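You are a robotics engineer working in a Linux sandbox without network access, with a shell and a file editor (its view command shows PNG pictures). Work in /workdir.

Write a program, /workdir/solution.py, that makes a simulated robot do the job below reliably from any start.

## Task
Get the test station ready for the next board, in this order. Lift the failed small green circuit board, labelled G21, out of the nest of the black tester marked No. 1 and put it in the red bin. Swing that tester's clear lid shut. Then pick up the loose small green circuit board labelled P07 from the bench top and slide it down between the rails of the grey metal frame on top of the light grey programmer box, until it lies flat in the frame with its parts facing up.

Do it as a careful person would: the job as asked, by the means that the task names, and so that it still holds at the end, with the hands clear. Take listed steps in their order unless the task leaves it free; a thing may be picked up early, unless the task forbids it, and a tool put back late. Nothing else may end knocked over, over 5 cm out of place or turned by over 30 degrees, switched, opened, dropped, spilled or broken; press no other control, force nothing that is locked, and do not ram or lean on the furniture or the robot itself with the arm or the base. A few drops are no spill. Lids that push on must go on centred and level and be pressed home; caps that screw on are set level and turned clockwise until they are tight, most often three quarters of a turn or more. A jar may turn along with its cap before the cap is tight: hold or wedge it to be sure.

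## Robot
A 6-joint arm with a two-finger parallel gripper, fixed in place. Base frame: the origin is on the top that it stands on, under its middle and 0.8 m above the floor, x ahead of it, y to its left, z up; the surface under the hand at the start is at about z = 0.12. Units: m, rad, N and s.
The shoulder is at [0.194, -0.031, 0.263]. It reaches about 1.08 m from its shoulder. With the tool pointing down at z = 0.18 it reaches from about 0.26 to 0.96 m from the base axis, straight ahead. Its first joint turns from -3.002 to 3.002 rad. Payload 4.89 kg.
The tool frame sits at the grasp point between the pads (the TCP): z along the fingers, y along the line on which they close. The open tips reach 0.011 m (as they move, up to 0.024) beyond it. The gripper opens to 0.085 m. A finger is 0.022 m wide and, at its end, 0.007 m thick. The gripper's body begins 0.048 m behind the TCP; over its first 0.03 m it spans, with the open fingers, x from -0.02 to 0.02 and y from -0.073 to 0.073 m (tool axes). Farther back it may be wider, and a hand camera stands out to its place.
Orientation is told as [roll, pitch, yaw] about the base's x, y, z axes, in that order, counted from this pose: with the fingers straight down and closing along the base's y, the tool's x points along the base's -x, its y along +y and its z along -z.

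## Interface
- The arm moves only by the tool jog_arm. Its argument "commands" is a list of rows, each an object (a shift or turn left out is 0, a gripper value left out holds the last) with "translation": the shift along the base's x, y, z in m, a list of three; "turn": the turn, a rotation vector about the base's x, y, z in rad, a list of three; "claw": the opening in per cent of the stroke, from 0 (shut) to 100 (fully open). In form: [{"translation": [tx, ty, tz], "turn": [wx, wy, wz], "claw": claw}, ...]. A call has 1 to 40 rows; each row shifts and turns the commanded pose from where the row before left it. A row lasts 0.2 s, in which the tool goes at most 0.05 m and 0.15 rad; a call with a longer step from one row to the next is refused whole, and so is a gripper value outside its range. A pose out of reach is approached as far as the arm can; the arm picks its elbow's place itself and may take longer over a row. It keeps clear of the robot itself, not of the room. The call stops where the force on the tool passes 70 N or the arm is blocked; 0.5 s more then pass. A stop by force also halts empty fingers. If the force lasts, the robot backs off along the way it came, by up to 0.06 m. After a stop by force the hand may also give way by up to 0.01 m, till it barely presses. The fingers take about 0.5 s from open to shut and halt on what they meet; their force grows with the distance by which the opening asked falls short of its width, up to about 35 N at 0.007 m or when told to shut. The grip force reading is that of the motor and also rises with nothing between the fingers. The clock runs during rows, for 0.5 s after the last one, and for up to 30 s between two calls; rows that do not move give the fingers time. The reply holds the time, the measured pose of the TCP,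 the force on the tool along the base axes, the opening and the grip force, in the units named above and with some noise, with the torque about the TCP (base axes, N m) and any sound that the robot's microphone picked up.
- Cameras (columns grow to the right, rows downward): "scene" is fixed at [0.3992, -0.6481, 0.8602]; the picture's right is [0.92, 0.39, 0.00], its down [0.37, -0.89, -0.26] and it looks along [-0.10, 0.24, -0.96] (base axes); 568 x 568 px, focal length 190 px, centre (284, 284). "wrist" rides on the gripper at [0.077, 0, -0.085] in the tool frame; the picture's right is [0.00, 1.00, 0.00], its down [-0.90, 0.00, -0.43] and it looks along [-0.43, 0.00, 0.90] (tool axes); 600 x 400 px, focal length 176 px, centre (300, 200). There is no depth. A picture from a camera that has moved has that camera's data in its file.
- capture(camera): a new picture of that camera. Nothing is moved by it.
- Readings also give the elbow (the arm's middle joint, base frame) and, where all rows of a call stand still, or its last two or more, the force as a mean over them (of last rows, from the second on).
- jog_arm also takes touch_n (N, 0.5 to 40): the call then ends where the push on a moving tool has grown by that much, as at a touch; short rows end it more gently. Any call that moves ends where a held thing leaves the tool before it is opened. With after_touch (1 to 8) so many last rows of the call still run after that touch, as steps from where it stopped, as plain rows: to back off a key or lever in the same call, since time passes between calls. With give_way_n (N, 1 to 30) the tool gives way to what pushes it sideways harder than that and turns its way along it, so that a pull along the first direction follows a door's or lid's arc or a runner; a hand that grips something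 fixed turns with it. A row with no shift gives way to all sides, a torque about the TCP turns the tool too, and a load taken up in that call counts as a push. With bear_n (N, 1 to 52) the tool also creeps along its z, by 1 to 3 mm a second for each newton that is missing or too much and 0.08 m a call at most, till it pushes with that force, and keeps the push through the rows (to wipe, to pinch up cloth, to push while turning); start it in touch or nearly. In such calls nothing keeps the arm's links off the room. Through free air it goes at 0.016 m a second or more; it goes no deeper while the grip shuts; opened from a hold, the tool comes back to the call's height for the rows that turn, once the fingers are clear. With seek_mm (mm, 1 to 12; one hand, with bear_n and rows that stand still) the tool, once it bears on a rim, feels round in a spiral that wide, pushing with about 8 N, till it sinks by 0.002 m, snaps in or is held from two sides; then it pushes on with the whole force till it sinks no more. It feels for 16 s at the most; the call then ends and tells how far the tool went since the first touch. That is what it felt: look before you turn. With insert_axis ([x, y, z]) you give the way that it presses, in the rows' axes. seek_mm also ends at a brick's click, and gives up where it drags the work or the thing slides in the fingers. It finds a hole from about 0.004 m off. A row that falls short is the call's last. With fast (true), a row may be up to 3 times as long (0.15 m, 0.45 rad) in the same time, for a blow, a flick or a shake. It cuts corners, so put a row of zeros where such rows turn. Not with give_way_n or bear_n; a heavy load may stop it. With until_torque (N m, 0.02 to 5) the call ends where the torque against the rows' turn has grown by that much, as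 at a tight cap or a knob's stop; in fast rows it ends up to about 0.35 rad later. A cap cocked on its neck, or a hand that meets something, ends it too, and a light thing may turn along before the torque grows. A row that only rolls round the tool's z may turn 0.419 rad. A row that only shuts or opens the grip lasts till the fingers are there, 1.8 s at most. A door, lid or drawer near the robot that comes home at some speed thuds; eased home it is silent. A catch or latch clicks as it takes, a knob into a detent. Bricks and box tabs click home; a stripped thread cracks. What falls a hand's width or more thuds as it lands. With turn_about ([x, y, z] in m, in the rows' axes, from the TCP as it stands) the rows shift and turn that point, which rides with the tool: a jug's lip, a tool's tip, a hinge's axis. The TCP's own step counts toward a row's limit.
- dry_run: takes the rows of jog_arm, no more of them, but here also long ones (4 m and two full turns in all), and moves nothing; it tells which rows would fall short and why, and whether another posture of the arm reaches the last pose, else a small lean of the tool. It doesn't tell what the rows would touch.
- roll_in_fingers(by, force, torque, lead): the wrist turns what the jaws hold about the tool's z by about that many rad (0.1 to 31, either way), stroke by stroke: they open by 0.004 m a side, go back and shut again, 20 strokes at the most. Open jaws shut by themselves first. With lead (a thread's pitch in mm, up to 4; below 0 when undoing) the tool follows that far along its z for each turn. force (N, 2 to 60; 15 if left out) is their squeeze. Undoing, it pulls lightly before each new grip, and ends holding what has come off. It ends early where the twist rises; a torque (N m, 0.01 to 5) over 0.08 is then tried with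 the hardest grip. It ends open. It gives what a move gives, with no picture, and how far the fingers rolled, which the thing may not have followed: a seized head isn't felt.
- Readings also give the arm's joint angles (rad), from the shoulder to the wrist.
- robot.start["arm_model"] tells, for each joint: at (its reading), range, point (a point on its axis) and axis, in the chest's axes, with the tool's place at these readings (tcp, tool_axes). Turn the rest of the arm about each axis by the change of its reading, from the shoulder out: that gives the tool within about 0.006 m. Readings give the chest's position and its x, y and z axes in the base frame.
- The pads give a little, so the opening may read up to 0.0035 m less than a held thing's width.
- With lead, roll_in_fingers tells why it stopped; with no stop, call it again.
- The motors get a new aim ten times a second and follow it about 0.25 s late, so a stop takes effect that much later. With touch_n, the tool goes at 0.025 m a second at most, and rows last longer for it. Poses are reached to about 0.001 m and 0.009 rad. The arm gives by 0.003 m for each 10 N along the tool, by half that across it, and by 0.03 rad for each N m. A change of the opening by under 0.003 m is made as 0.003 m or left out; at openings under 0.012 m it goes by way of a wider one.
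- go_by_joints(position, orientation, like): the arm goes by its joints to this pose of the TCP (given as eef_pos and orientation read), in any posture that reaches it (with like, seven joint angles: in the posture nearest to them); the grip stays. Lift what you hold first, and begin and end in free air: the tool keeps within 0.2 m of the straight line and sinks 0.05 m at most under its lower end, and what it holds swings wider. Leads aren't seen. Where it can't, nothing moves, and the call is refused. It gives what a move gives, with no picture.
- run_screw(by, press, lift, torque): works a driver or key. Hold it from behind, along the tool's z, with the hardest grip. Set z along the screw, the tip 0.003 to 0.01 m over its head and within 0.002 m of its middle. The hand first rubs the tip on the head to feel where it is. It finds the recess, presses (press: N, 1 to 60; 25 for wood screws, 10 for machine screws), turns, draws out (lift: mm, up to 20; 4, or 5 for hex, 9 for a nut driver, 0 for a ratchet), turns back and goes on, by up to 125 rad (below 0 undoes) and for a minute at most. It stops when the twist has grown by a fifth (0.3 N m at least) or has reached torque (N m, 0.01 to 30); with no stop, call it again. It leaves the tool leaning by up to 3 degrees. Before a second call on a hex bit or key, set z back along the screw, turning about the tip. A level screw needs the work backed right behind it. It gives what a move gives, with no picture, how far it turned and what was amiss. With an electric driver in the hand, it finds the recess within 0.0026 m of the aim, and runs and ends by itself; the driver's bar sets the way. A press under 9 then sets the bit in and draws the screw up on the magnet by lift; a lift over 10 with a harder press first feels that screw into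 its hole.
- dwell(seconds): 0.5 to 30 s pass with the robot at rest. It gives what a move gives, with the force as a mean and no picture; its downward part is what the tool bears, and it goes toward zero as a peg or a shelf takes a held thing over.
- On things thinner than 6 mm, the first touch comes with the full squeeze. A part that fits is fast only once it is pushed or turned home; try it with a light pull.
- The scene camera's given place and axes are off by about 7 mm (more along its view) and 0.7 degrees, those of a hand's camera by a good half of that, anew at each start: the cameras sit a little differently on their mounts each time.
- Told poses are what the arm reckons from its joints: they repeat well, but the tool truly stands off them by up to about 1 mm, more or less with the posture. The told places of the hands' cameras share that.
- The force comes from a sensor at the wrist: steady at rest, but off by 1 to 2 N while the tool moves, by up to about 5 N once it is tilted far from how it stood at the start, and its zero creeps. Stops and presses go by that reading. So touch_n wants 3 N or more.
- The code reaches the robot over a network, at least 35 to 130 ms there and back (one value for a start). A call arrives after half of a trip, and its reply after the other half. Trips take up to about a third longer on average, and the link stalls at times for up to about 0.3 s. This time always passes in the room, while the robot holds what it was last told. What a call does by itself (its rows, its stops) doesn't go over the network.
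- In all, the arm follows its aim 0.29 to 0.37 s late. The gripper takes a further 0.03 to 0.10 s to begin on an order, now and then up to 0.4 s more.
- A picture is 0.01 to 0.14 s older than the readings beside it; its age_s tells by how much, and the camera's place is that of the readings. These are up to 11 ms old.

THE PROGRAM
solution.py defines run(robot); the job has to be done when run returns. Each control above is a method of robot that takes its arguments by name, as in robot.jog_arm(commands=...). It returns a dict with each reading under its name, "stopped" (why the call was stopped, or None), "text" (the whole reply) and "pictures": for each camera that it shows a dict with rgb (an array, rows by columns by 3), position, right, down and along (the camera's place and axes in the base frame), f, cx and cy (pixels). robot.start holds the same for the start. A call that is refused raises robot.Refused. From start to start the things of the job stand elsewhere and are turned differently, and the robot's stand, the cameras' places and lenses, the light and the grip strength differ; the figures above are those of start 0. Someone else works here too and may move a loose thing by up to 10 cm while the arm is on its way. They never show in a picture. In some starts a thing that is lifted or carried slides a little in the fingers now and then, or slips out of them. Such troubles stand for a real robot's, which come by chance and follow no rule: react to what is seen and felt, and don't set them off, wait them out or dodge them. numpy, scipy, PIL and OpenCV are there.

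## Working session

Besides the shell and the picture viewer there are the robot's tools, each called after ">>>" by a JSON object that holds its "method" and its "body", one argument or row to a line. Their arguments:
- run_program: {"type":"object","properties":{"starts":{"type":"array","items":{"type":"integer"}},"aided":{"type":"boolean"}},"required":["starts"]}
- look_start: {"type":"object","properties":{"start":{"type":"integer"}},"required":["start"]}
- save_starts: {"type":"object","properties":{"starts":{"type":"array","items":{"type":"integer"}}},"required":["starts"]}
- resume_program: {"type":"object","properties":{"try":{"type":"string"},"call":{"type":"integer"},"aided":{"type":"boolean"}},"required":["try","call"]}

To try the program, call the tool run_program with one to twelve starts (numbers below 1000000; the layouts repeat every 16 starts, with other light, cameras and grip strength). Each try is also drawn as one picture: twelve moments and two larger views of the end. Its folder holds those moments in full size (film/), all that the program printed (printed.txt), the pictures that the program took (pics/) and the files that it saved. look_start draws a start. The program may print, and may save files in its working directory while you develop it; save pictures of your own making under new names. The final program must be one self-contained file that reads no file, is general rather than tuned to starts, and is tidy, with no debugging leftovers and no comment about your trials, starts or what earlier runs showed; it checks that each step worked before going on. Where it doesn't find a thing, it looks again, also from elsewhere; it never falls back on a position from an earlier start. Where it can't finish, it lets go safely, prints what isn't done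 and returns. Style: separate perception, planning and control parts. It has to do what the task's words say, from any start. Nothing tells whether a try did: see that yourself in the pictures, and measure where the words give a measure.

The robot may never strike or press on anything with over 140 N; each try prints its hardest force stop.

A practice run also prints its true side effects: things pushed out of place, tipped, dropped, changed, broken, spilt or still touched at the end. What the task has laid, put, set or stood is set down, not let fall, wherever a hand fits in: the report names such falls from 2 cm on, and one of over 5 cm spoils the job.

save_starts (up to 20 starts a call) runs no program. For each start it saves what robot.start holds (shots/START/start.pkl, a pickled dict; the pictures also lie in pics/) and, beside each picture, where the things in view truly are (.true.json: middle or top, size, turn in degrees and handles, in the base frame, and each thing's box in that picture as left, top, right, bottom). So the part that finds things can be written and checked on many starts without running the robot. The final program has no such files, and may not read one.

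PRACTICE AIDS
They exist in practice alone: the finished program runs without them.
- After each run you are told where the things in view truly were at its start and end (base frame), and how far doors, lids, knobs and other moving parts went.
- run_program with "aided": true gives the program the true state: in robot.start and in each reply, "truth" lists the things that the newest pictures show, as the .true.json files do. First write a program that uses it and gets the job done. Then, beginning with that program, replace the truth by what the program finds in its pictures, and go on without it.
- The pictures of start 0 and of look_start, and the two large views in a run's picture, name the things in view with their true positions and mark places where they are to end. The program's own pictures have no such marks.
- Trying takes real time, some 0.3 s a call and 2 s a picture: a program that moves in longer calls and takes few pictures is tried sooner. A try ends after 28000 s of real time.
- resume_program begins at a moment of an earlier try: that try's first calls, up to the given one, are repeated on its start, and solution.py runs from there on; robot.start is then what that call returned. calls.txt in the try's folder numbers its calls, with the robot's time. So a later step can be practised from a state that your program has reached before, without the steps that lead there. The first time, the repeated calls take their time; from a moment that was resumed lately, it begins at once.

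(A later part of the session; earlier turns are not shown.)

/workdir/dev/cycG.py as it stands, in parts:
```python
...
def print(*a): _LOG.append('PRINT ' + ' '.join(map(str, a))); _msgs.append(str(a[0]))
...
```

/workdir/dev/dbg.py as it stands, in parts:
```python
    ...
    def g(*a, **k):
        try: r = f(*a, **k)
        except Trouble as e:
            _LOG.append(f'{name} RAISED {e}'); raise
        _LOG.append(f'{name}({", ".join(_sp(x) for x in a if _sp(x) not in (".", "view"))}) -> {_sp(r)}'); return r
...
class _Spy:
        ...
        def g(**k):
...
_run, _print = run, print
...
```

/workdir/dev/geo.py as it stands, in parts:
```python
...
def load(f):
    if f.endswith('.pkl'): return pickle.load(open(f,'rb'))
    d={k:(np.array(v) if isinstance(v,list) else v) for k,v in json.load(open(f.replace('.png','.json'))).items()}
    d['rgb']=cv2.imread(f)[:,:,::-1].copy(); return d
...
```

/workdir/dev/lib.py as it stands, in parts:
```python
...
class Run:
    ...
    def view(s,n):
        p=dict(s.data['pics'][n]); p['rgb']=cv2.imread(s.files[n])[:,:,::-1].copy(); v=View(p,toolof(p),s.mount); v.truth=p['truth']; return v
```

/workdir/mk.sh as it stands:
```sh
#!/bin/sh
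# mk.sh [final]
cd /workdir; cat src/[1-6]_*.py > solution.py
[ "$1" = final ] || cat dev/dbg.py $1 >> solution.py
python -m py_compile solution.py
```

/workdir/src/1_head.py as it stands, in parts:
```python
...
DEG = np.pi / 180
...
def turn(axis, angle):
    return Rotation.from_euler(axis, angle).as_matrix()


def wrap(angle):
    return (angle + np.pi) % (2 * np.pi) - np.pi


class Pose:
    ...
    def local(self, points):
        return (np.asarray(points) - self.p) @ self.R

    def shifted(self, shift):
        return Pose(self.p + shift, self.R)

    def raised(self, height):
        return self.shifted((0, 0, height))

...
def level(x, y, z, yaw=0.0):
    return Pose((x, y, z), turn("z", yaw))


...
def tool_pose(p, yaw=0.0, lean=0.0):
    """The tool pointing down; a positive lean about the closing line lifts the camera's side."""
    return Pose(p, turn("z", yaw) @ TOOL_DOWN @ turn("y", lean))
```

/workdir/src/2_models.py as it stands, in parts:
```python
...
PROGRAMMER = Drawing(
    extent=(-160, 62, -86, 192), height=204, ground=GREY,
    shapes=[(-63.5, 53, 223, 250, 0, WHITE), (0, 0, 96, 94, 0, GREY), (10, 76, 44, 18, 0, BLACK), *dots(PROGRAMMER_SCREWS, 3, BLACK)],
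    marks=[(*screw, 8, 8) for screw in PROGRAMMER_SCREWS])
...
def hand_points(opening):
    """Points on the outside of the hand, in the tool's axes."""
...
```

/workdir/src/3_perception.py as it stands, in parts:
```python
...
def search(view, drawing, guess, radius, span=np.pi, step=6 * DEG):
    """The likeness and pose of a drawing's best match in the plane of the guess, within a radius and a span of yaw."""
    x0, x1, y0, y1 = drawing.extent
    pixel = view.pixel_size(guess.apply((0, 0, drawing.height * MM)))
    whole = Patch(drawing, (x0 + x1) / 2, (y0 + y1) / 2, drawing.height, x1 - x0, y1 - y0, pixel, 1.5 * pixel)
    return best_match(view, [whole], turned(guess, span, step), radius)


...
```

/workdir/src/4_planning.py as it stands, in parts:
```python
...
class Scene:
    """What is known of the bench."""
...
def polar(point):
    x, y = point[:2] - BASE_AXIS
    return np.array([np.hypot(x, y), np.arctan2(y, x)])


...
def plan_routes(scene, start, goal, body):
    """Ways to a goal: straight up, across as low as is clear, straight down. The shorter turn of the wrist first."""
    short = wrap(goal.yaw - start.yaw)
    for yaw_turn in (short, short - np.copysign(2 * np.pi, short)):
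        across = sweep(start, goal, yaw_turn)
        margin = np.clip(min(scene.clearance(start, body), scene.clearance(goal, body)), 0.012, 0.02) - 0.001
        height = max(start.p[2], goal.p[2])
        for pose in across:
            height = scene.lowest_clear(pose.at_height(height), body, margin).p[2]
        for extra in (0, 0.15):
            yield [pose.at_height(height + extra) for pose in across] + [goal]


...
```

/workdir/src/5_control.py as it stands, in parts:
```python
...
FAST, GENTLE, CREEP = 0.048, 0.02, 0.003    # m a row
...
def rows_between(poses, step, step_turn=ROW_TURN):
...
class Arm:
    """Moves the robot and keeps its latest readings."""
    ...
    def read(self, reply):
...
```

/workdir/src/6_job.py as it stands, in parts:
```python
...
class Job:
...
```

```bash
cd /workdir && python - <<'E'
import pickle,glob,numpy as np
for f in sorted(glob.glob('shots/*/start.pkl'),key=lambda f:int(f.split('/')[1])):
    s=pickle.load(open(f,'rb')); j=s.get('joint angles') or s.get('joint_angles'); p=s['eef_pos']
    print(f.split('/')[1],p,s['orientation'],j,'r=%.2f'%np.hypot(p[0]-0.06,p[1]))
print(s.keys()); print(s['arm_model'])
E
```

```text
0 [0.0882, -0.4659, 0.549] [0.0, 0.0, -0.002] [-1.801, -0.073, 0.0, 1.375, 1.302, 1.571, -1.799] r=0.47
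1 [-0.0472, -0.5585, 0.4955] [0.0, 0.0, -0.001] [-1.998, 0.152, 0.0, 1.279, 1.431, 1.571, -1.997] r=0.57
2 [0.0623, -0.4994, 0.4484] [0.0, 0.0, 0.0] [-1.838, -0.026, 0.0, 1.59, 1.564, 1.571, -1.84] r=0.50
3 [0.2883, -0.4807, 0.4735] [0.002, 0.002, -0.002] [-1.381, 0.058, 0.0, 1.44, 1.497, 1.573, -1.381] r=0.53
4 [0.1371, -0.4542, 0.5411] [0.0, 0.0, 0.0] [-1.698, -0.093, 0.0, 1.412, 1.321, 1.571, -1.698] r=0.46
5 [0.5258, -0.2601, 0.4442] [0.0, 0.0, 0.0] [-0.763, 0.058, 0.0, 1.515, 1.573, 1.571, -0.763] r=0.53
6 [0.4751, -0.2778, 0.4454] [0.0, 0.0, 0.0] [-0.862, -0.026, 0.0, 1.599, 1.573, 1.571, -0.86] r=0.50
7 [-0.0943, -0.7701, 0.424] [0.0, 0.0, 0.0] [-1.939, 0.763, 0.0, 0.56, 1.325, 1.571, -1.939] r=0.79
8 [0.4327, -0.2746, 0.5338] [0.0, 0.002, 0.0] [-0.927, -0.089, 0.0, 1.429, 1.339, 1.573, -0.927] r=0.46
9 [-0.0373, -0.5591, 0.4667] [0.0, 0.0, 0.0] [-1.981, 0.141, 0.0, 1.365, 1.508, 1.571, -1.981] r=0.57
10 [0.0821, -0.4667, 0.5338] [0.0, 0.0, 0.0] [-1.813, -0.08, 0.0, 1.422, 1.342, 1.571, -1.815] r=0.47
11 [0.234, -0.5098, 0.4506] [-0.002, 0.0, 0.005] [-1.492, 0.07, 0.0, 1.489, 1.56, 1.573, -1.497] r=0.54
12 [0.2372, -0.4108, 0.5377] [0.0, 0.0, 0.0] [-1.468, -0.126, 0.0, 1.452, 1.325, 1.571, -1.468] r=0.45
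13 [0.5082, -0.1815, 0.4639] [0.0, 0.0, -0.002] [-0.665, -0.063, 0.0, 1.587, 1.524, 1.571, -0.663] r=0.48
14 [0.0783, -0.4676, 0.5494] [0.0, 0.0, 0.0] [-1.822, -0.07, 0.0, 1.37, 1.302, 1.571, -1.822] r=0.47
15 [0.4166, -0.3078, 0.5335] [-0.002, 0.0, 0.0] [-1.0, -0.072, 0.0, 1.414, 1.344, 1.571, -1.002] r=0.47
36 [-0.2414, -0.7372, 0.4496] [0.0, 0.0, 0.0] [-2.128, 0.871, 0.0, 0.293, 1.164, 1.571, -2.128] r=0.80
40 [0.1085, -0.5692, 0.4513] [0.0, 0.0, -0.002] [-1.723, 0.15, 0.0, 1.395, 1.545, 1.571, -1.721] r=0.57
41 [0.091, -0.4654, 0.4822] [0.0, 0.0, 0.0] [-1.796, -0.101, 0.0, 1.574, 1.471, 1.571, -1.796] r=0.47
42 [-0.0468, -0.5584, 0.5342] [0.0, 0.0, -0.002] [-1.997, 0.169, 0.0, 1.157, 1.328, 1.571, -1.997] r=0.57
43 [-0.2445, -0.7362, 0.4239] [0.0, 0.0, 0.0] [-2.131, 0.815, 0.0, 0.468, 1.283, 1.571, -2.133] r=0.80
44 [0.2243, -0.4758, 0.4866] [0.0, 0.0, 0.0] [-1.508, -0.01, 0.0, 1.478, 1.466, 1.571, -1.508] r=0.50
45 [0.2991, -0.3648, 0.4725] [0.0, 0.0, 0.0] [-1.302, -0.178, 0.0, 1.665, 1.485, 1.571, -1.304] r=0.44
46 [0.0525, -0.4417, 0.5478] [0.0, 0.0, 0.0] [-1.895, -0.133, 0.0, 1.431, 1.299, 1.571, -1.897] r=0.44
47 [0.0537, -0.4757, 0.4856] [-0.002, 0.002, 0.0] [-1.869, -0.08, 0.0, 1.546, 1.468, 1.571, -1.869] r=0.48
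48 [0.1181, -0.5479, 0.4656] [0.0, 0.0, 0.0] [-1.71, 0.101, 0.0, 1.414, 1.515, 1.571, -1.71] r=0.55
49 [-0.1287, -0.7656, 0.4242] [-0.002, 0.002, 0.002] [-1.983, 0.773, 0.0, 0.543, 1.318, 1.571, -1.984] r=0.79
50 [0.2743, -0.3871, 0.5392] [0.0, 0.0, 0.0] [-1.372, -0.138, 0.0, 1.457, 1.321, 1.571, -1.372] r=0.44
51 [0.45, -0.1302, 0.4476] [0.0, 0.0, 0.0] [-0.654, -0.244, 0.0, 1.778, 1.534, 1.571, -0.654] r=0.41
52 [0.4869, -0.2777, 0.479] [0.0, 0.0, -0.002] [-0.843, 0.002, 0.0, 1.485, 1.487, 1.571, -0.841] r=0.51
53 [-0.1805, -0.7547, 0.4511] [0.0, 0.0, 0.0] [-2.049, 0.843, 0.0, 0.342, 1.185, 1.571, -2.049] r=0.79
54 [0.2217, -0.393, 0.4842] [0.0, 0.0, 0.0] [-1.501, -0.202, 0.0, 1.653, 1.45, 1.571, -1.501] r=0.42
55 [0.3411, -0.2757, 0.515] [0.0, 0.0, 0.0] [-1.122, -0.269, 0.0, 1.621, 1.354, 1.571, -1.124] r=0.39
56 [0.1151, -0.4979, 0.4542] [-0.002, 0.0, -0.002] [-1.731, -0.023, 0.0, 1.573, 1.552, 1.571, -1.73] r=0.50
57 [0.0317, -0.4885, 0.543] [-0.002, 0.0, 0.0] [-1.906, -0.023, 0.0, 1.344, 1.321, 1.569, -1.906] r=0.49
58 [0.4101, -0.3121, 0.4872] [-0.002, 0.002, 0.002] [-1.018, -0.094, 0.0, 1.555, 1.461, 1.573, -1.018] r=0.47
dict_keys(['stopped', 'text', 'time', 'eef_pos', 'orientation', 'force', 'moment', 'opening', 'gripper_force', 'joint angles', 'elbow', 'chest position', 'chest axes', 'pictures', 'arm_model'])
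{'at': [-1.01665, -0.09442, 0.0, 1.55456, 1.46049, 1.57237, -1.01805], 'range': [[-2.96706, 2.96706], [-1.65806, 1.95477], [0.0, 0.0], [0.03491, 2.86234], [-1.15192, 4.76475], [-2.96706, 2.96706], [-3.05433, 3.05433]], 'point': [[0.06, 0.0, 0.0], [0.1774, 0.0726, 0.0], [0.1774, 0.0726, 0.0], [0.0449, 0.0378, 0.4231], [0.2498, -0.2935, 0.4664], [0.3578, -0.2267, 0.4664], [0.4104, -0.3119, 0.3665]], 'axis': [[0.0, 0.0, 1.0], [0.8504, 0.5262, 0.0], [0.0, 0.0, 0.0], [0.8504, 0.5262, 0.0], [-0.8504, -0.5262, 0.0], [-0.5262, 0.8504, -0.0004], [-0.0011, -0.0012, -1.0]], 'slides': [False, False, False, False, False, False, False], 'tcp': [0.4102, -0.312, 0.2244], 'tool_axes': [[-1.0, -0.0012, 0.0011], [-0.0012, 1.0, -0.0012], [-0.0011, -0.0012, -1.0]]}
```

```bash
cd /workdir && cat > dev/x2.py <<'E'
def _run(robot):
    a = Arm(robot); sc = Scene()
    def dry(tag, poses, step=1.0):
        rows = rows_between([a.pose, *poses], step, np.pi)[:40]
        _print(tag, len(rows), robot.dry_run(commands=rows)["text"].replace('\n', ' ')[-330:])
    r = next(plan_routes(sc, a.pose, tool_pose((0.27, -0.5, 0.45)), hand_points(0.085)))
    _print([p.p.round(3).tolist() for p in r[:5]])
    dry('route', r); dry('route[:4]', r[:4])
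    dry('straight', [r[-1]]); dry('straight fine', [r[-1]], 0.04)
    rad = lambda k: a.pose.shifted(-k * turn('z', polar(a.pose.p)[1])[:, 0])
    dry('inward', [rad(0.2)], 0.04); dry('down', [a.pose.raised(-0.04)], 0.04)
    rep = robot.jog_arm(commands=rows_between([a.pose, *r], FAST)); _print(rep['text'])
E
./mk.sh dev/x2.py
```

```text
(no output)
```

>>> {"method": "run_program", "body": {
  "starts": [36]
}}

```text
start 36: the program crashed; ended at 2 s after 7 calls; force stops 0; side effects: none; picture: runs/024_start36/film.png
truly, at the start (base frame, m): circuit board middle [0.114, -0.728, 0.147], turned 180.0 degrees; reject bin middle [0.308, 0.097, 0.063], turned 86.0 degrees; far tester lid middle [0.3, -0.727, 0.202], turned to 128.0 degrees (shut 0.0, open 128.0); circuit board middle [0.37, -0.241, 0.005], turned 180.0 degrees; programmer nest top [0.251, -0.462, 0.204], turned -90.0 degrees; turner head middle [-0.275, -0.566, 0.154], turned to 0.0 degrees (shut 0.0, open 180.0); far tester start button middle [-0.088, -0.772, 0.131], slid to -0.0 (shut 0.0, open 0.004); far tester reset button middle [-0.088, -0.818, 0.131], slid to -0.0 (shut 0.0, open 0.004); turner jaw middle [-0.292, -0.517, 0.155], slid to -0.0 (shut 0.0, open 0.009); far tester power switch middle [-0.024, -0.763, 0.136], turned to 90.0 degrees (shut 0.0, open 90.0)
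truly, at the end (base frame, m): circuit board middle [0.114, -0.728, 0.147], turned 180.0 degrees; reject bin middle [0.308, 0.097, 0.063], turned 86.0 degrees; far tester lid middle [0.3, -0.727, 0.202], turned to 128.0 degrees (shut 0.0, open 128.0); circuit board middle [0.37, -0.241, 0.005], turned 180.0 degrees; programmer nest top [0.251, -0.462, 0.204], turned -90.0 degrees; far tester start button middle [-0.088, -0.772, 0.131], slid to -0.0 (shut 0.0, open 0.004); far tester reset button middle [-0.088, -0.818, 0.131], slid to -0.0 (shut 0.0, open 0.004); turner head middle [-0.275, -0.566, 0.154], turned to 0.0 degrees (shut 0.0, open 180.0); far tester power switch middle [-0.024, -0.763, 0.136], turned to 90.0 degrees (shut 0.0, open 90.0); turner jaw middle [-0.292, -0.517, 0.155], slid to -0.0 (shut 0.0, open 0.009)
truly, parts that move: far tester lid turns from 0 (shut) to 128 (open) degrees: 128 at the start, 128 to 128 on the way, 128 at the end; turner head turns from 0 (shut) to 180 (open) degrees: 0 at the start, 0 to 0 on the way, 0 at the end; far tester start button slides from 0 (shut) to 4 (open) mm: -0 at the start, -0 to -0 on the way, -0 at the end; far tester reset button slides from 0 (shut) to 4 (open) mm: -0 at the start, -0 to -0 on the way, -0 at the end; turner jaw slides from 0 (shut) to 9 (open) mm: -0 at the start, -0 to -0 on the way, -0 at the end; far tester power switch turns from 0 (shut) to 90 (open) degrees: 90 at the start, 90 to 90 on the way, 90 at the end
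[[-0.241, -0.737, 0.45], [-0.197, -0.736, 0.45], [-0.153, -0.732, 0.45], [-0.111, -0.726, 0.45], [-0.069, -0.717, 0.45]]
route 17 would fall short: row 3, 4, 5, 6, 7, 8, 9, 10, 11, 12, 13, 14, 15, 16 (row 3: the arm would meet the robot's body; short by 0.041 m and 0.0 rad; another posture of the arm reaches the last pose)
route[:4] 4 would fall short: row 3, 4 (row 3: the arm would meet the robot's body; short by 0.041 m and 0.0 rad; another posture of the arm reaches the last pose)
straight 1 would fall short: row 1 (row 1: the arm would meet the robot's body; short by 0.549 m and 0.0 rad; another posture of the arm reaches the last pose)
straight fine 15 would fall short: row 1, 2, 3, 4, 5, 6, 7, 8, 9, 10, 11, 12, 13, 14, 15 (row 1: the arm would meet the robot's body; short by 0.023 m and 0.0 rad; another posture of the arm reaches the last pose)
inward 5 would fall short: row 1, 2, 3, 4, 5 (row 1: the arm would meet the robot's body; short by 0.031 m and 0.0 rad; no clear posture reaches the last pose from here)
down 1 would fall short: row 1 (row 1: the arm would meet the robot's body; short by 0.011 m and 0.0 rad; no clear posture reaches the last pose from here; it does with the tool turned by [0.0, 0.524, 0.0] rad about the base axes)
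time: 1.9
eef_pos: [-0.1936, -0.7357, 0.4504]
orientation: [0.0, 0.0, 0.0]
force: [0.2, 0.5, -0.5]
moment: [-0.1, 0.03, 0.0]
opening: 0.0851
gripper_force: 0.1
joint angles: [-2.075, 0.764, 0.0, 0.487, 1.253, 1.571, -2.075]
elbow: [-0.0761, -0.2612, 0.57]
out of reach, approached as far as the arm can: row 3 (row 3: the arm would meet the robot's body; short by 0.041 m and 0.0 rad)
joints allow a turn about the tool's z of: [5.061, -0.873]
chest position: [-0.0001, -0.0001, 0.2631]
chest axes: [[1.0, 0.0001, 0.0], [-0.0001, 1.0, 0.0], [0.0, 0.0, 1.0]]
Traceback (most recent call last):
  File "solution.py", line 1431, in run
    j = _JOB[0]; pr = lambda P: P and (P.p, P.R)
        ~~~~^^^
IndexError: list index out of range
```

```bash
cd /workdir && cat > dev/x2.py <<'E'
import re
def _run(robot):
    j = Job(robot); a = j.arm
    def dry(pre, row, n=30):
        rows = pre + [row] * n
        t = robot.dry_run(commands=rows)["text"]
        m = re.search(r'fall short: row ([\d, ]+) \(row \d+: (.{18})', t)
        if not m: return 'ok'
        k = [int(x) - len(pre) for x in m.group(1).split(',')]
        return f'{k[0]}-{k[-1]}/{len(k)} {m.group(2)[:7]}{m.group(2)[-4:]}'
    b = polar(a.pose.p)[1]; rad, tan = turn('z', b)[:, 0], turn('z', b)[:, 1]; up = np.array([0, 0, 1.])
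    T = lambda v: dict(translation=(np.array(v)).tolist()); R = lambda v: dict(turn=(np.array(v)).tolist())
    for tag, pre in (('none', []), ('yaw-40', [R(-0.7 * up)]), ('yaw+40', [R(0.7 * up)]), ('yaw-90', [R(-1.57 * up)])):
        _print(tag, {k: dry(pre, T(0.005 * v)) for k, v in (('in', -rad), ('down', -up), ('tan+', tan), ('tan-', -tan), ('in-up', -rad + 0.5 * up), ('in tan+', -rad + tan), ('in tan-', -rad - tan))})
    _print({k: dry([], R(0.03 * v)) for k, v in (('tan+', tan), ('tan-', -tan), ('rad+', rad), ('rad-', -rad), ('z+', up), ('z-', -up))})
    for k in (1, 2, 3, 5):
        _print(k, {n: dry([T(0.8 * (turn('z', b + 0.1 * k)[:, 0] - rad))], T(-0.005 * turn('z', b + 0.1 * k)[:, 0])) for n in ['in']})
E
./mk.sh dev/x2.py
```

```text
(no output)
```

>>> {"method": "run_program", "body": {
  "starts": [36,43,53],
  "aided": true
}}

```text
start 36: the program ran to its end; ended at 4 s after 39 calls; force stops 0; side effects: none; picture: runs/025_start36/film.png
truly, at the start (base frame, m): circuit board middle [0.114, -0.728, 0.147], turned 180.0 degrees; reject bin middle [0.308, 0.097, 0.063], turned 86.0 degrees; far tester lid middle [0.3, -0.727, 0.202], turned to 128.0 degrees (shut 0.0, open 128.0); circuit board middle [0.37, -0.241, 0.005], turned 180.0 degrees; programmer nest top [0.251, -0.462, 0.204], turned -90.0 degrees; turner head middle [-0.275, -0.566, 0.154], turned to 0.0 degrees (shut 0.0, open 180.0); far tester start button middle [-0.088, -0.772, 0.131], slid to -0.0 (shut 0.0, open 0.004); far tester reset button middle [-0.088, -0.818, 0.131], slid to -0.0 (shut 0.0, open 0.004); turner jaw middle [-0.292, -0.517, 0.155], slid to -0.0 (shut 0.0, open 0.009); far tester power switch middle [-0.024, -0.763,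 0.136], turned to 90.0 degrees (shut 0.0, open 90.0)
truly, at the end (base frame, m): circuit board middle [0.114, -0.728, 0.147], turned 180.0 degrees; reject bin middle [0.308, 0.097, 0.063], turned 86.0 degrees; far tester lid middle [0.3, -0.727, 0.202], turned to 128.0 degrees (shut 0.0, open 128.0); circuit board middle [0.37, -0.241, 0.005], turned 180.0 degrees; programmer nest top [0.251, -0.462, 0.204], turned -90.0 degrees; turner head middle [-0.275, -0.566, 0.154], turned to 0.0 degrees (shut 0.0, open 180.0); far tester start button middle [-0.088, -0.772, 0.131], slid to -0.0 (shut 0.0, open 0.004); far tester reset button middle [-0.088, -0.818, 0.131], slid to -0.0 (shut 0.0, open 0.004); turner jaw middle [-0.292, -0.517, 0.155], slid to -0.0 (shut 0.0, open 0.009); far tester power switch middle [-0.024, -0.763, 0.136], turned to 90.0 degrees (shut 0.0, open 90.0)
truly, parts that move: far tester lid turns from 0 (shut) to 128 (open) degrees: 128 at the start, 128 to 128 on the way, 128 at the end; turner head turns from 0 (shut) to 180 (open) degrees: 0 at the start, 0 to 0 on the way, 0 at the end; far tester start button slides from 0 (shut) to 4 (open) mm: -0 at the start, -0 to -0 on the way, -0 at the end; far tester reset button slides from 0 (shut) to 4 (open) mm: -0 at the start, -0 to -0 on the way, -0 at the end; turner jaw slides from 0 (shut) to 9 (open) mm: -0 at the start, -0 to -0 on the way, -0 at the end; far tester power switch turns from 0 (shut) to 90 (open) degrees: 90 at the start, 90 to 90 on the way, 90 at the end
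none {'in': '3-30/28 the armmeet', 'down': '7-30/24 the armmeet', 'tan+': 'ok', 'tan-': 'ok', 'in-up': '3-30/28 the armmeet', 'in tan+': '3-30/28 the armmeet', 'in tan-': '3-30/28 the armmeet'}
yaw-40 {'in': '3-30/28 the armmeet', 'down': '7-30/24 the armmeet', 'tan+': 'ok', 'tan-': 'ok', 'in-up': '3-30/28 the armmeet', 'in tan+': '3-30/28 the armmeet', 'in tan-': '3-30/28 the armmeet'}
yaw+40 {'in': '3-30/28 the armmeet', 'down': '7-30/24 the armmeet', 'tan+': 'ok', 'tan-': 'ok', 'in-up': '3-30/28 the armmeet', 'in tan+': '3-30/28 the armmeet', 'in tan-': '3-30/28 the armmeet'}
yaw-90 {'in': '3-30/28 the armmeet', 'down': '7-30/24 the armmeet', 'tan+': 'ok', 'tan-': 'ok', 'in-up': '3-30/28 the armmeet', 'in tan+': '3-30/28 the armmeet', 'in tan-': '3-30/28 the armmeet'}
{'tan+': 'ok', 'tan-': 'ok', 'rad+': 'ok', 'rad-': 'ok', 'z+': 'ok', 'z-': 'ok'}
1 {'in': '7-30/24 the armmeet'}
2 {'in': '18-30/13 the armmeet'}
3 {'in': 'ok'}
5 {'in': 'ok'}

start 43: the program ran to its end; ended at 3 s after 39 calls; force stops 0; side effects: none; picture: runs/025_start43/film.png
truly, at the start (base frame, m): circuit board middle [0.114, -0.778, 0.147], turned 180.0 degrees; reject bin middle [0.324, -0.049, 0.063], turned -39.0 degrees; far tester lid middle [0.3, -0.777, 0.202], turned to 128.0 degrees (shut 0.0, open 128.0); circuit board middle [0.37, -0.253, 0.005], turned 180.0 degrees; programmer nest top [0.251, -0.512, 0.204], turned -90.0 degrees; turner head middle [-0.275, -0.616, 0.154], turned to 0.0 degrees (shut 0.0, open 180.0); turner jaw middle [-0.292, -0.567, 0.155], slid to -0.0 (shut 0.0, open 0.009); far tester start button middle [-0.088, -0.822, 0.131], slid to -0.0 (shut 0.0, open 0.004); far tester reset button middle [-0.088, -0.868, 0.131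], slid to -0.0 (shut 0.0, open 0.004); far tester power switch middle [-0.024, -0.813, 0.136], turned to 90.0 degrees (shut 0.0, open 90.0)
truly, at the end (base frame, m): circuit board middle [0.114, -0.778, 0.147], turned 180.0 degrees; reject bin middle [0.324, -0.049, 0.063], turned -39.0 degrees; far tester lid middle [0.3, -0.777, 0.202], turned to 128.0 degrees (shut 0.0, open 128.0); circuit board middle [0.37, -0.253, 0.005], turned 180.0 degrees; programmer nest top [0.251, -0.512, 0.204], turned -90.0 degrees; turner head middle [-0.275, -0.616, 0.154], turned to 0.0 degrees (shut 0.0, open 180.0); turner jaw middle [-0.292, -0.567, 0.155], slid to -0.0 (shut 0.0, open 0.009); far tester start button middle [-0.088, -0.822, 0.131], slid to -0.0 (shut 0.0, open 0.004); far tester reset button middle [-0.088, -0.868, 0.131], slid to -0.0 (shut 0.0, open 0.004); far tester power switch middle [-0.024, -0.813, 0.136], turned to 90.0 degrees (shut 0.0, open 90.0)
truly, parts that move: far tester lid turns from 0 (shut) to 128 (open) degrees: 128 at the start, 128 to 128 on the way, 128 at the end; turner head turns from 0 (shut) to 180 (open) degrees: 0 at the start, 0 to 0 on the way, 0 at the end; turner jaw slides from 0 (shut) to 9 (open) mm: -0 at the start, -0 to -0 on the way, -0 at the end; far tester start button slides from 0 (shut) to 4 (open) mm: -0 at the start, -0 to -0 on the way, -0 at the end; far tester reset button slides from 0 (shut) to 4 (open) mm: -0 at the start, -0 to -0 on the way, -0 at the end; far tester power switch turns from 0 (shut) to 90 (open) degrees: 90 at the start, 90 to 90 on the way, 90 at the end
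none {'in': '1-30/30 the armmeet', 'down': '2-30/29 the armmeet', 'tan+': 'ok', 'tan-': '2-30/29 the armmeet', 'in-up': '1-30/30 the armmeet', 'in tan+': '1-30/30 the armmeet', 'in tan-': '1-30/30 the armmeet'}
yaw-40 {'in': '1-30/30 the armmeet', 'down': '2-30/29 the armmeet', 'tan+': 'ok', 'tan-': '2-30/29 the armmeet', 'in-up': '1-30/30 the armmeet', 'in tan+': '1-30/30 the armmeet', 'in tan-': '1-30/30 the armmeet'}
yaw+40 {'in': '1-30/30 the armmeet', 'down': '2-30/29 the armmeet', 'tan+': 'ok', 'tan-': '2-30/29 the armmeet', 'in-up': '1-30/30 the armmeet', 'in tan+': '1-30/30 the armmeet', 'in tan-': '1-30/30 the armmeet'}
yaw-90 {'in': '1-30/30 the armmeet', 'down': '2-30/29 the armmeet', 'tan+': 'ok', 'tan-': '2-30/29 the armmeet', 'in-up': '1-30/30 the armmeet', 'in tan+': '1-30/30 the armmeet', 'in tan-': '1-30/30 the armmeet'}
{'tan+': 'ok', 'tan-': 'ok', 'rad+': 'ok', 'rad-': 'ok', 'z+': 'ok', 'z-': 'ok'}
1 {'in': '5-30/26 the armmeet'}
2 {'in': '17-30/14 the armmeet'}
3 {'in': 'ok'}
5 {'in': '0-30/31 the armmeet'}

start 53: the program ran to its end; ended at 3 s after 39 calls; force stops 0; side effects: none; picture: runs/025_start53/film.png
truly, at the start (base frame, m): circuit board middle [0.114, -0.728, 0.147], turned 180.0 degrees; reject bin middle [0.505, 0.144, 0.063], turned -11.0 degrees; far tester lid middle [0.3, -0.727, 0.202], turned to 128.0 degrees (shut 0.0, open 128.0); circuit board middle [0.378, -0.146, 0.005], turned 153.0 degrees; programmer nest top [0.251, -0.462, 0.204], turned -90.0 degrees; far tester start button middle [-0.088, -0.772, 0.131], slid to -0.0 (shut 0.0, open 0.004); far tester reset button middle [-0.088, -0.818, 0.131], slid to -0.0 (shut 0.0, open 0.004); far tester power switch middle [-0.024, -0.763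, 0.136], turned to 90.0 degrees (shut 0.0, open 90.0); turner head middle [-0.275, -0.566, 0.154], turned to 0.0 degrees (shut 0.0, open 180.0); turner jaw middle [-0.292, -0.517, 0.155], slid to -0.0 (shut 0.0, open 0.009); far tester probe nest middle [0.125, -0.716, 0.129], slid to -0.0 (shut 0.0, open 0.004)
truly, at the end (base frame, m): circuit board middle [0.114, -0.728, 0.147], turned 180.0 degrees; reject bin middle [0.505, 0.144, 0.063], turned -11.0 degrees; far tester lid middle [0.3, -0.727, 0.202], turned to 128.0 degrees (shut 0.0, open 128.0); circuit board middle [0.378, -0.146, 0.005], turned 153.0 degrees; programmer nest top [0.251, -0.462, 0.204], turned -90.0 degrees; far tester start button middle [-0.088, -0.772, 0.131], slid to -0.0 (shut 0.0, open 0.004); far tester reset button middle [-0.088, -0.818, 0.131], slid to -0.0 (shut 0.0, open 0.004); far tester power switch middle [-0.024, -0.763, 0.136], turned to 90.0 degrees (shut 0.0, open 90.0); turner head middle [-0.275, -0.566, 0.154], turned to 0.0 degrees (shut 0.0, open 180.0); turner jaw middle [-0.292, -0.517, 0.155], slid to -0.0 (shut 0.0, open 0.009); far tester probe nest middle [0.125, -0.716, 0.129], slid to -0.0 (shut 0.0, open 0.004)
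truly, parts that move: far tester lid turns from 0 (shut) to 128 (open) degrees: 128 at the start, 128 to 128 on the way, 128 at the end; far tester start button slides from 0 (shut) to 4 (open) mm: -0 at the start, -0 to -0 on the way, -0 at the end; far tester reset button slides from 0 (shut) to 4 (open) mm: -0 at the start, -0 to -0 on the way, -0 at the end; far tester power switch turns from 0 (shut) to 90 (open) degrees: 90 at the start, 90 to 90 on the way, 90 at the end; turner head turns from 0 (shut) to 180 (open) degrees: 0 at the start, 0 to 0 on the way, 0 at the end; turner jaw slides from 0 (shut) to 9 (open) mm: -0 at the start, -0 to -0 on the way, -0 at the end; far tester probe nest slides from 0 (shut) to 4 (open) mm: -0 at the start, -0 to -0 on the way, -0 at the end
none {'in': '5-30/26 the armmeet', 'down': 'ok', 'tan+': 'ok', 'tan-': 'ok', 'in-up': '5-30/26 the armmeet', 'in tan+': '7-30/24 the armmeet', 'in tan-': '4-30/27 the armmeet'}
yaw-40 {'in': '5-30/26 the armmeet', 'down': 'ok', 'tan+': 'ok', 'tan-': 'ok', 'in-up': '5-30/26 the armmeet', 'in tan+': '7-30/24 the armmeet', 'in tan-': '4-30/27 the armmeet'}
yaw+40 {'in': '5-30/26 the armmeet', 'down': 'ok', 'tan+': 'ok', 'tan-': 'ok', 'in-up': '5-30/26 the armmeet', 'in tan+': '7-30/24 the armmeet', 'in tan-': '4-30/27 the armmeet'}
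yaw-90 {'in': '5-30/26 the armmeet', 'down': 'ok', 'tan+': 'ok', 'tan-': 'ok', 'in-up': '5-30/26 the armmeet', 'in tan+': '7-30/24 the armmeet', 'in tan-': '4-30/27 the armmeet'}
{'tan+': 'ok', 'tan-': 'ok', 'rad+': 'ok', 'rad-': 'ok', 'z+': 'ok', 'z-': 'ok'}
1 {'in': '14-30/17 the armmeet'}
2 {'in': 'ok'}
3 {'in': 'ok'}
5 {'in': 'ok'}
```

```bash
cd /workdir && cat > /tmp/v.py <<'E'
exec(open('/workdir/dev/lib.py').read())
import os
for d in sorted(os.listdir('runs')):
    if d[:3] in('017','018','019','020','022'):
        r=Run(d); v=r.view(r.ids[1]); lk,g=search(v,PROGRAMMER,level(*v.camera.p[:2],0),0.25)
        print(d[4:],round(lk,2), r.scene.programmer and ((r.scene.programmer.local(g.p)*1000).round()[:2].tolist(),round(wrap(g.yaw-r.scene.programmer.yaw)/DEG)),end=' | ')
E
python /tmp/v.py
```

```text
start10 0.75 ([-1.0, -0.0], 0) | start4 0.78 ([-0.0, -1.0], 0) | start6 0.82 ([-0.0, 1.0], 0) | start7 0.8 ([0.0, -1.0], 0) | start8 0.76 ([-1.0, -1.0], 0) | start9 0.78 ([-2.0, -1.0], 0) | start11 0.82 ([-1.0, 0.0], 0) | start12 0.74 ([2.0, -1.0], 0) | start13 0.78 ([-0.0, -0.0], 0) | start14 0.8 ([-0.0, -1.0], 0) | start15 0.75 ([-1.0, -1.0], 0) | start16 0.78 ([-1.0, -1.0], 0) | start17 0.77 ([1.0, -1.0], 0) | start18 0.75 ([-0.0, -1.0], 0) | start19 0.8 ([-1.0, 0.0], 0) | start20 0.78 ([-1.0, -1.0], 0) | start27 0.8 ([-1.0, 0.0], 0) | start30 0.77 ([-1.0, -0.0], 0) | start31 0.74 ([-1.0, -0.0], 0) | start32 0.77 ([-0.0, -1.0], 0) | start33 0.8 ([0.0, -1.0], 0) | start34 0.79 ([-0.0, -1.0], 0) | start35 0.78 ([-1.0, 0.0], 0) | start36 0.55 None | start37 0.79 ([-1.0, -1.0], 0) | start38 0.8 ([-0.0, 0.0], 0) | 
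```

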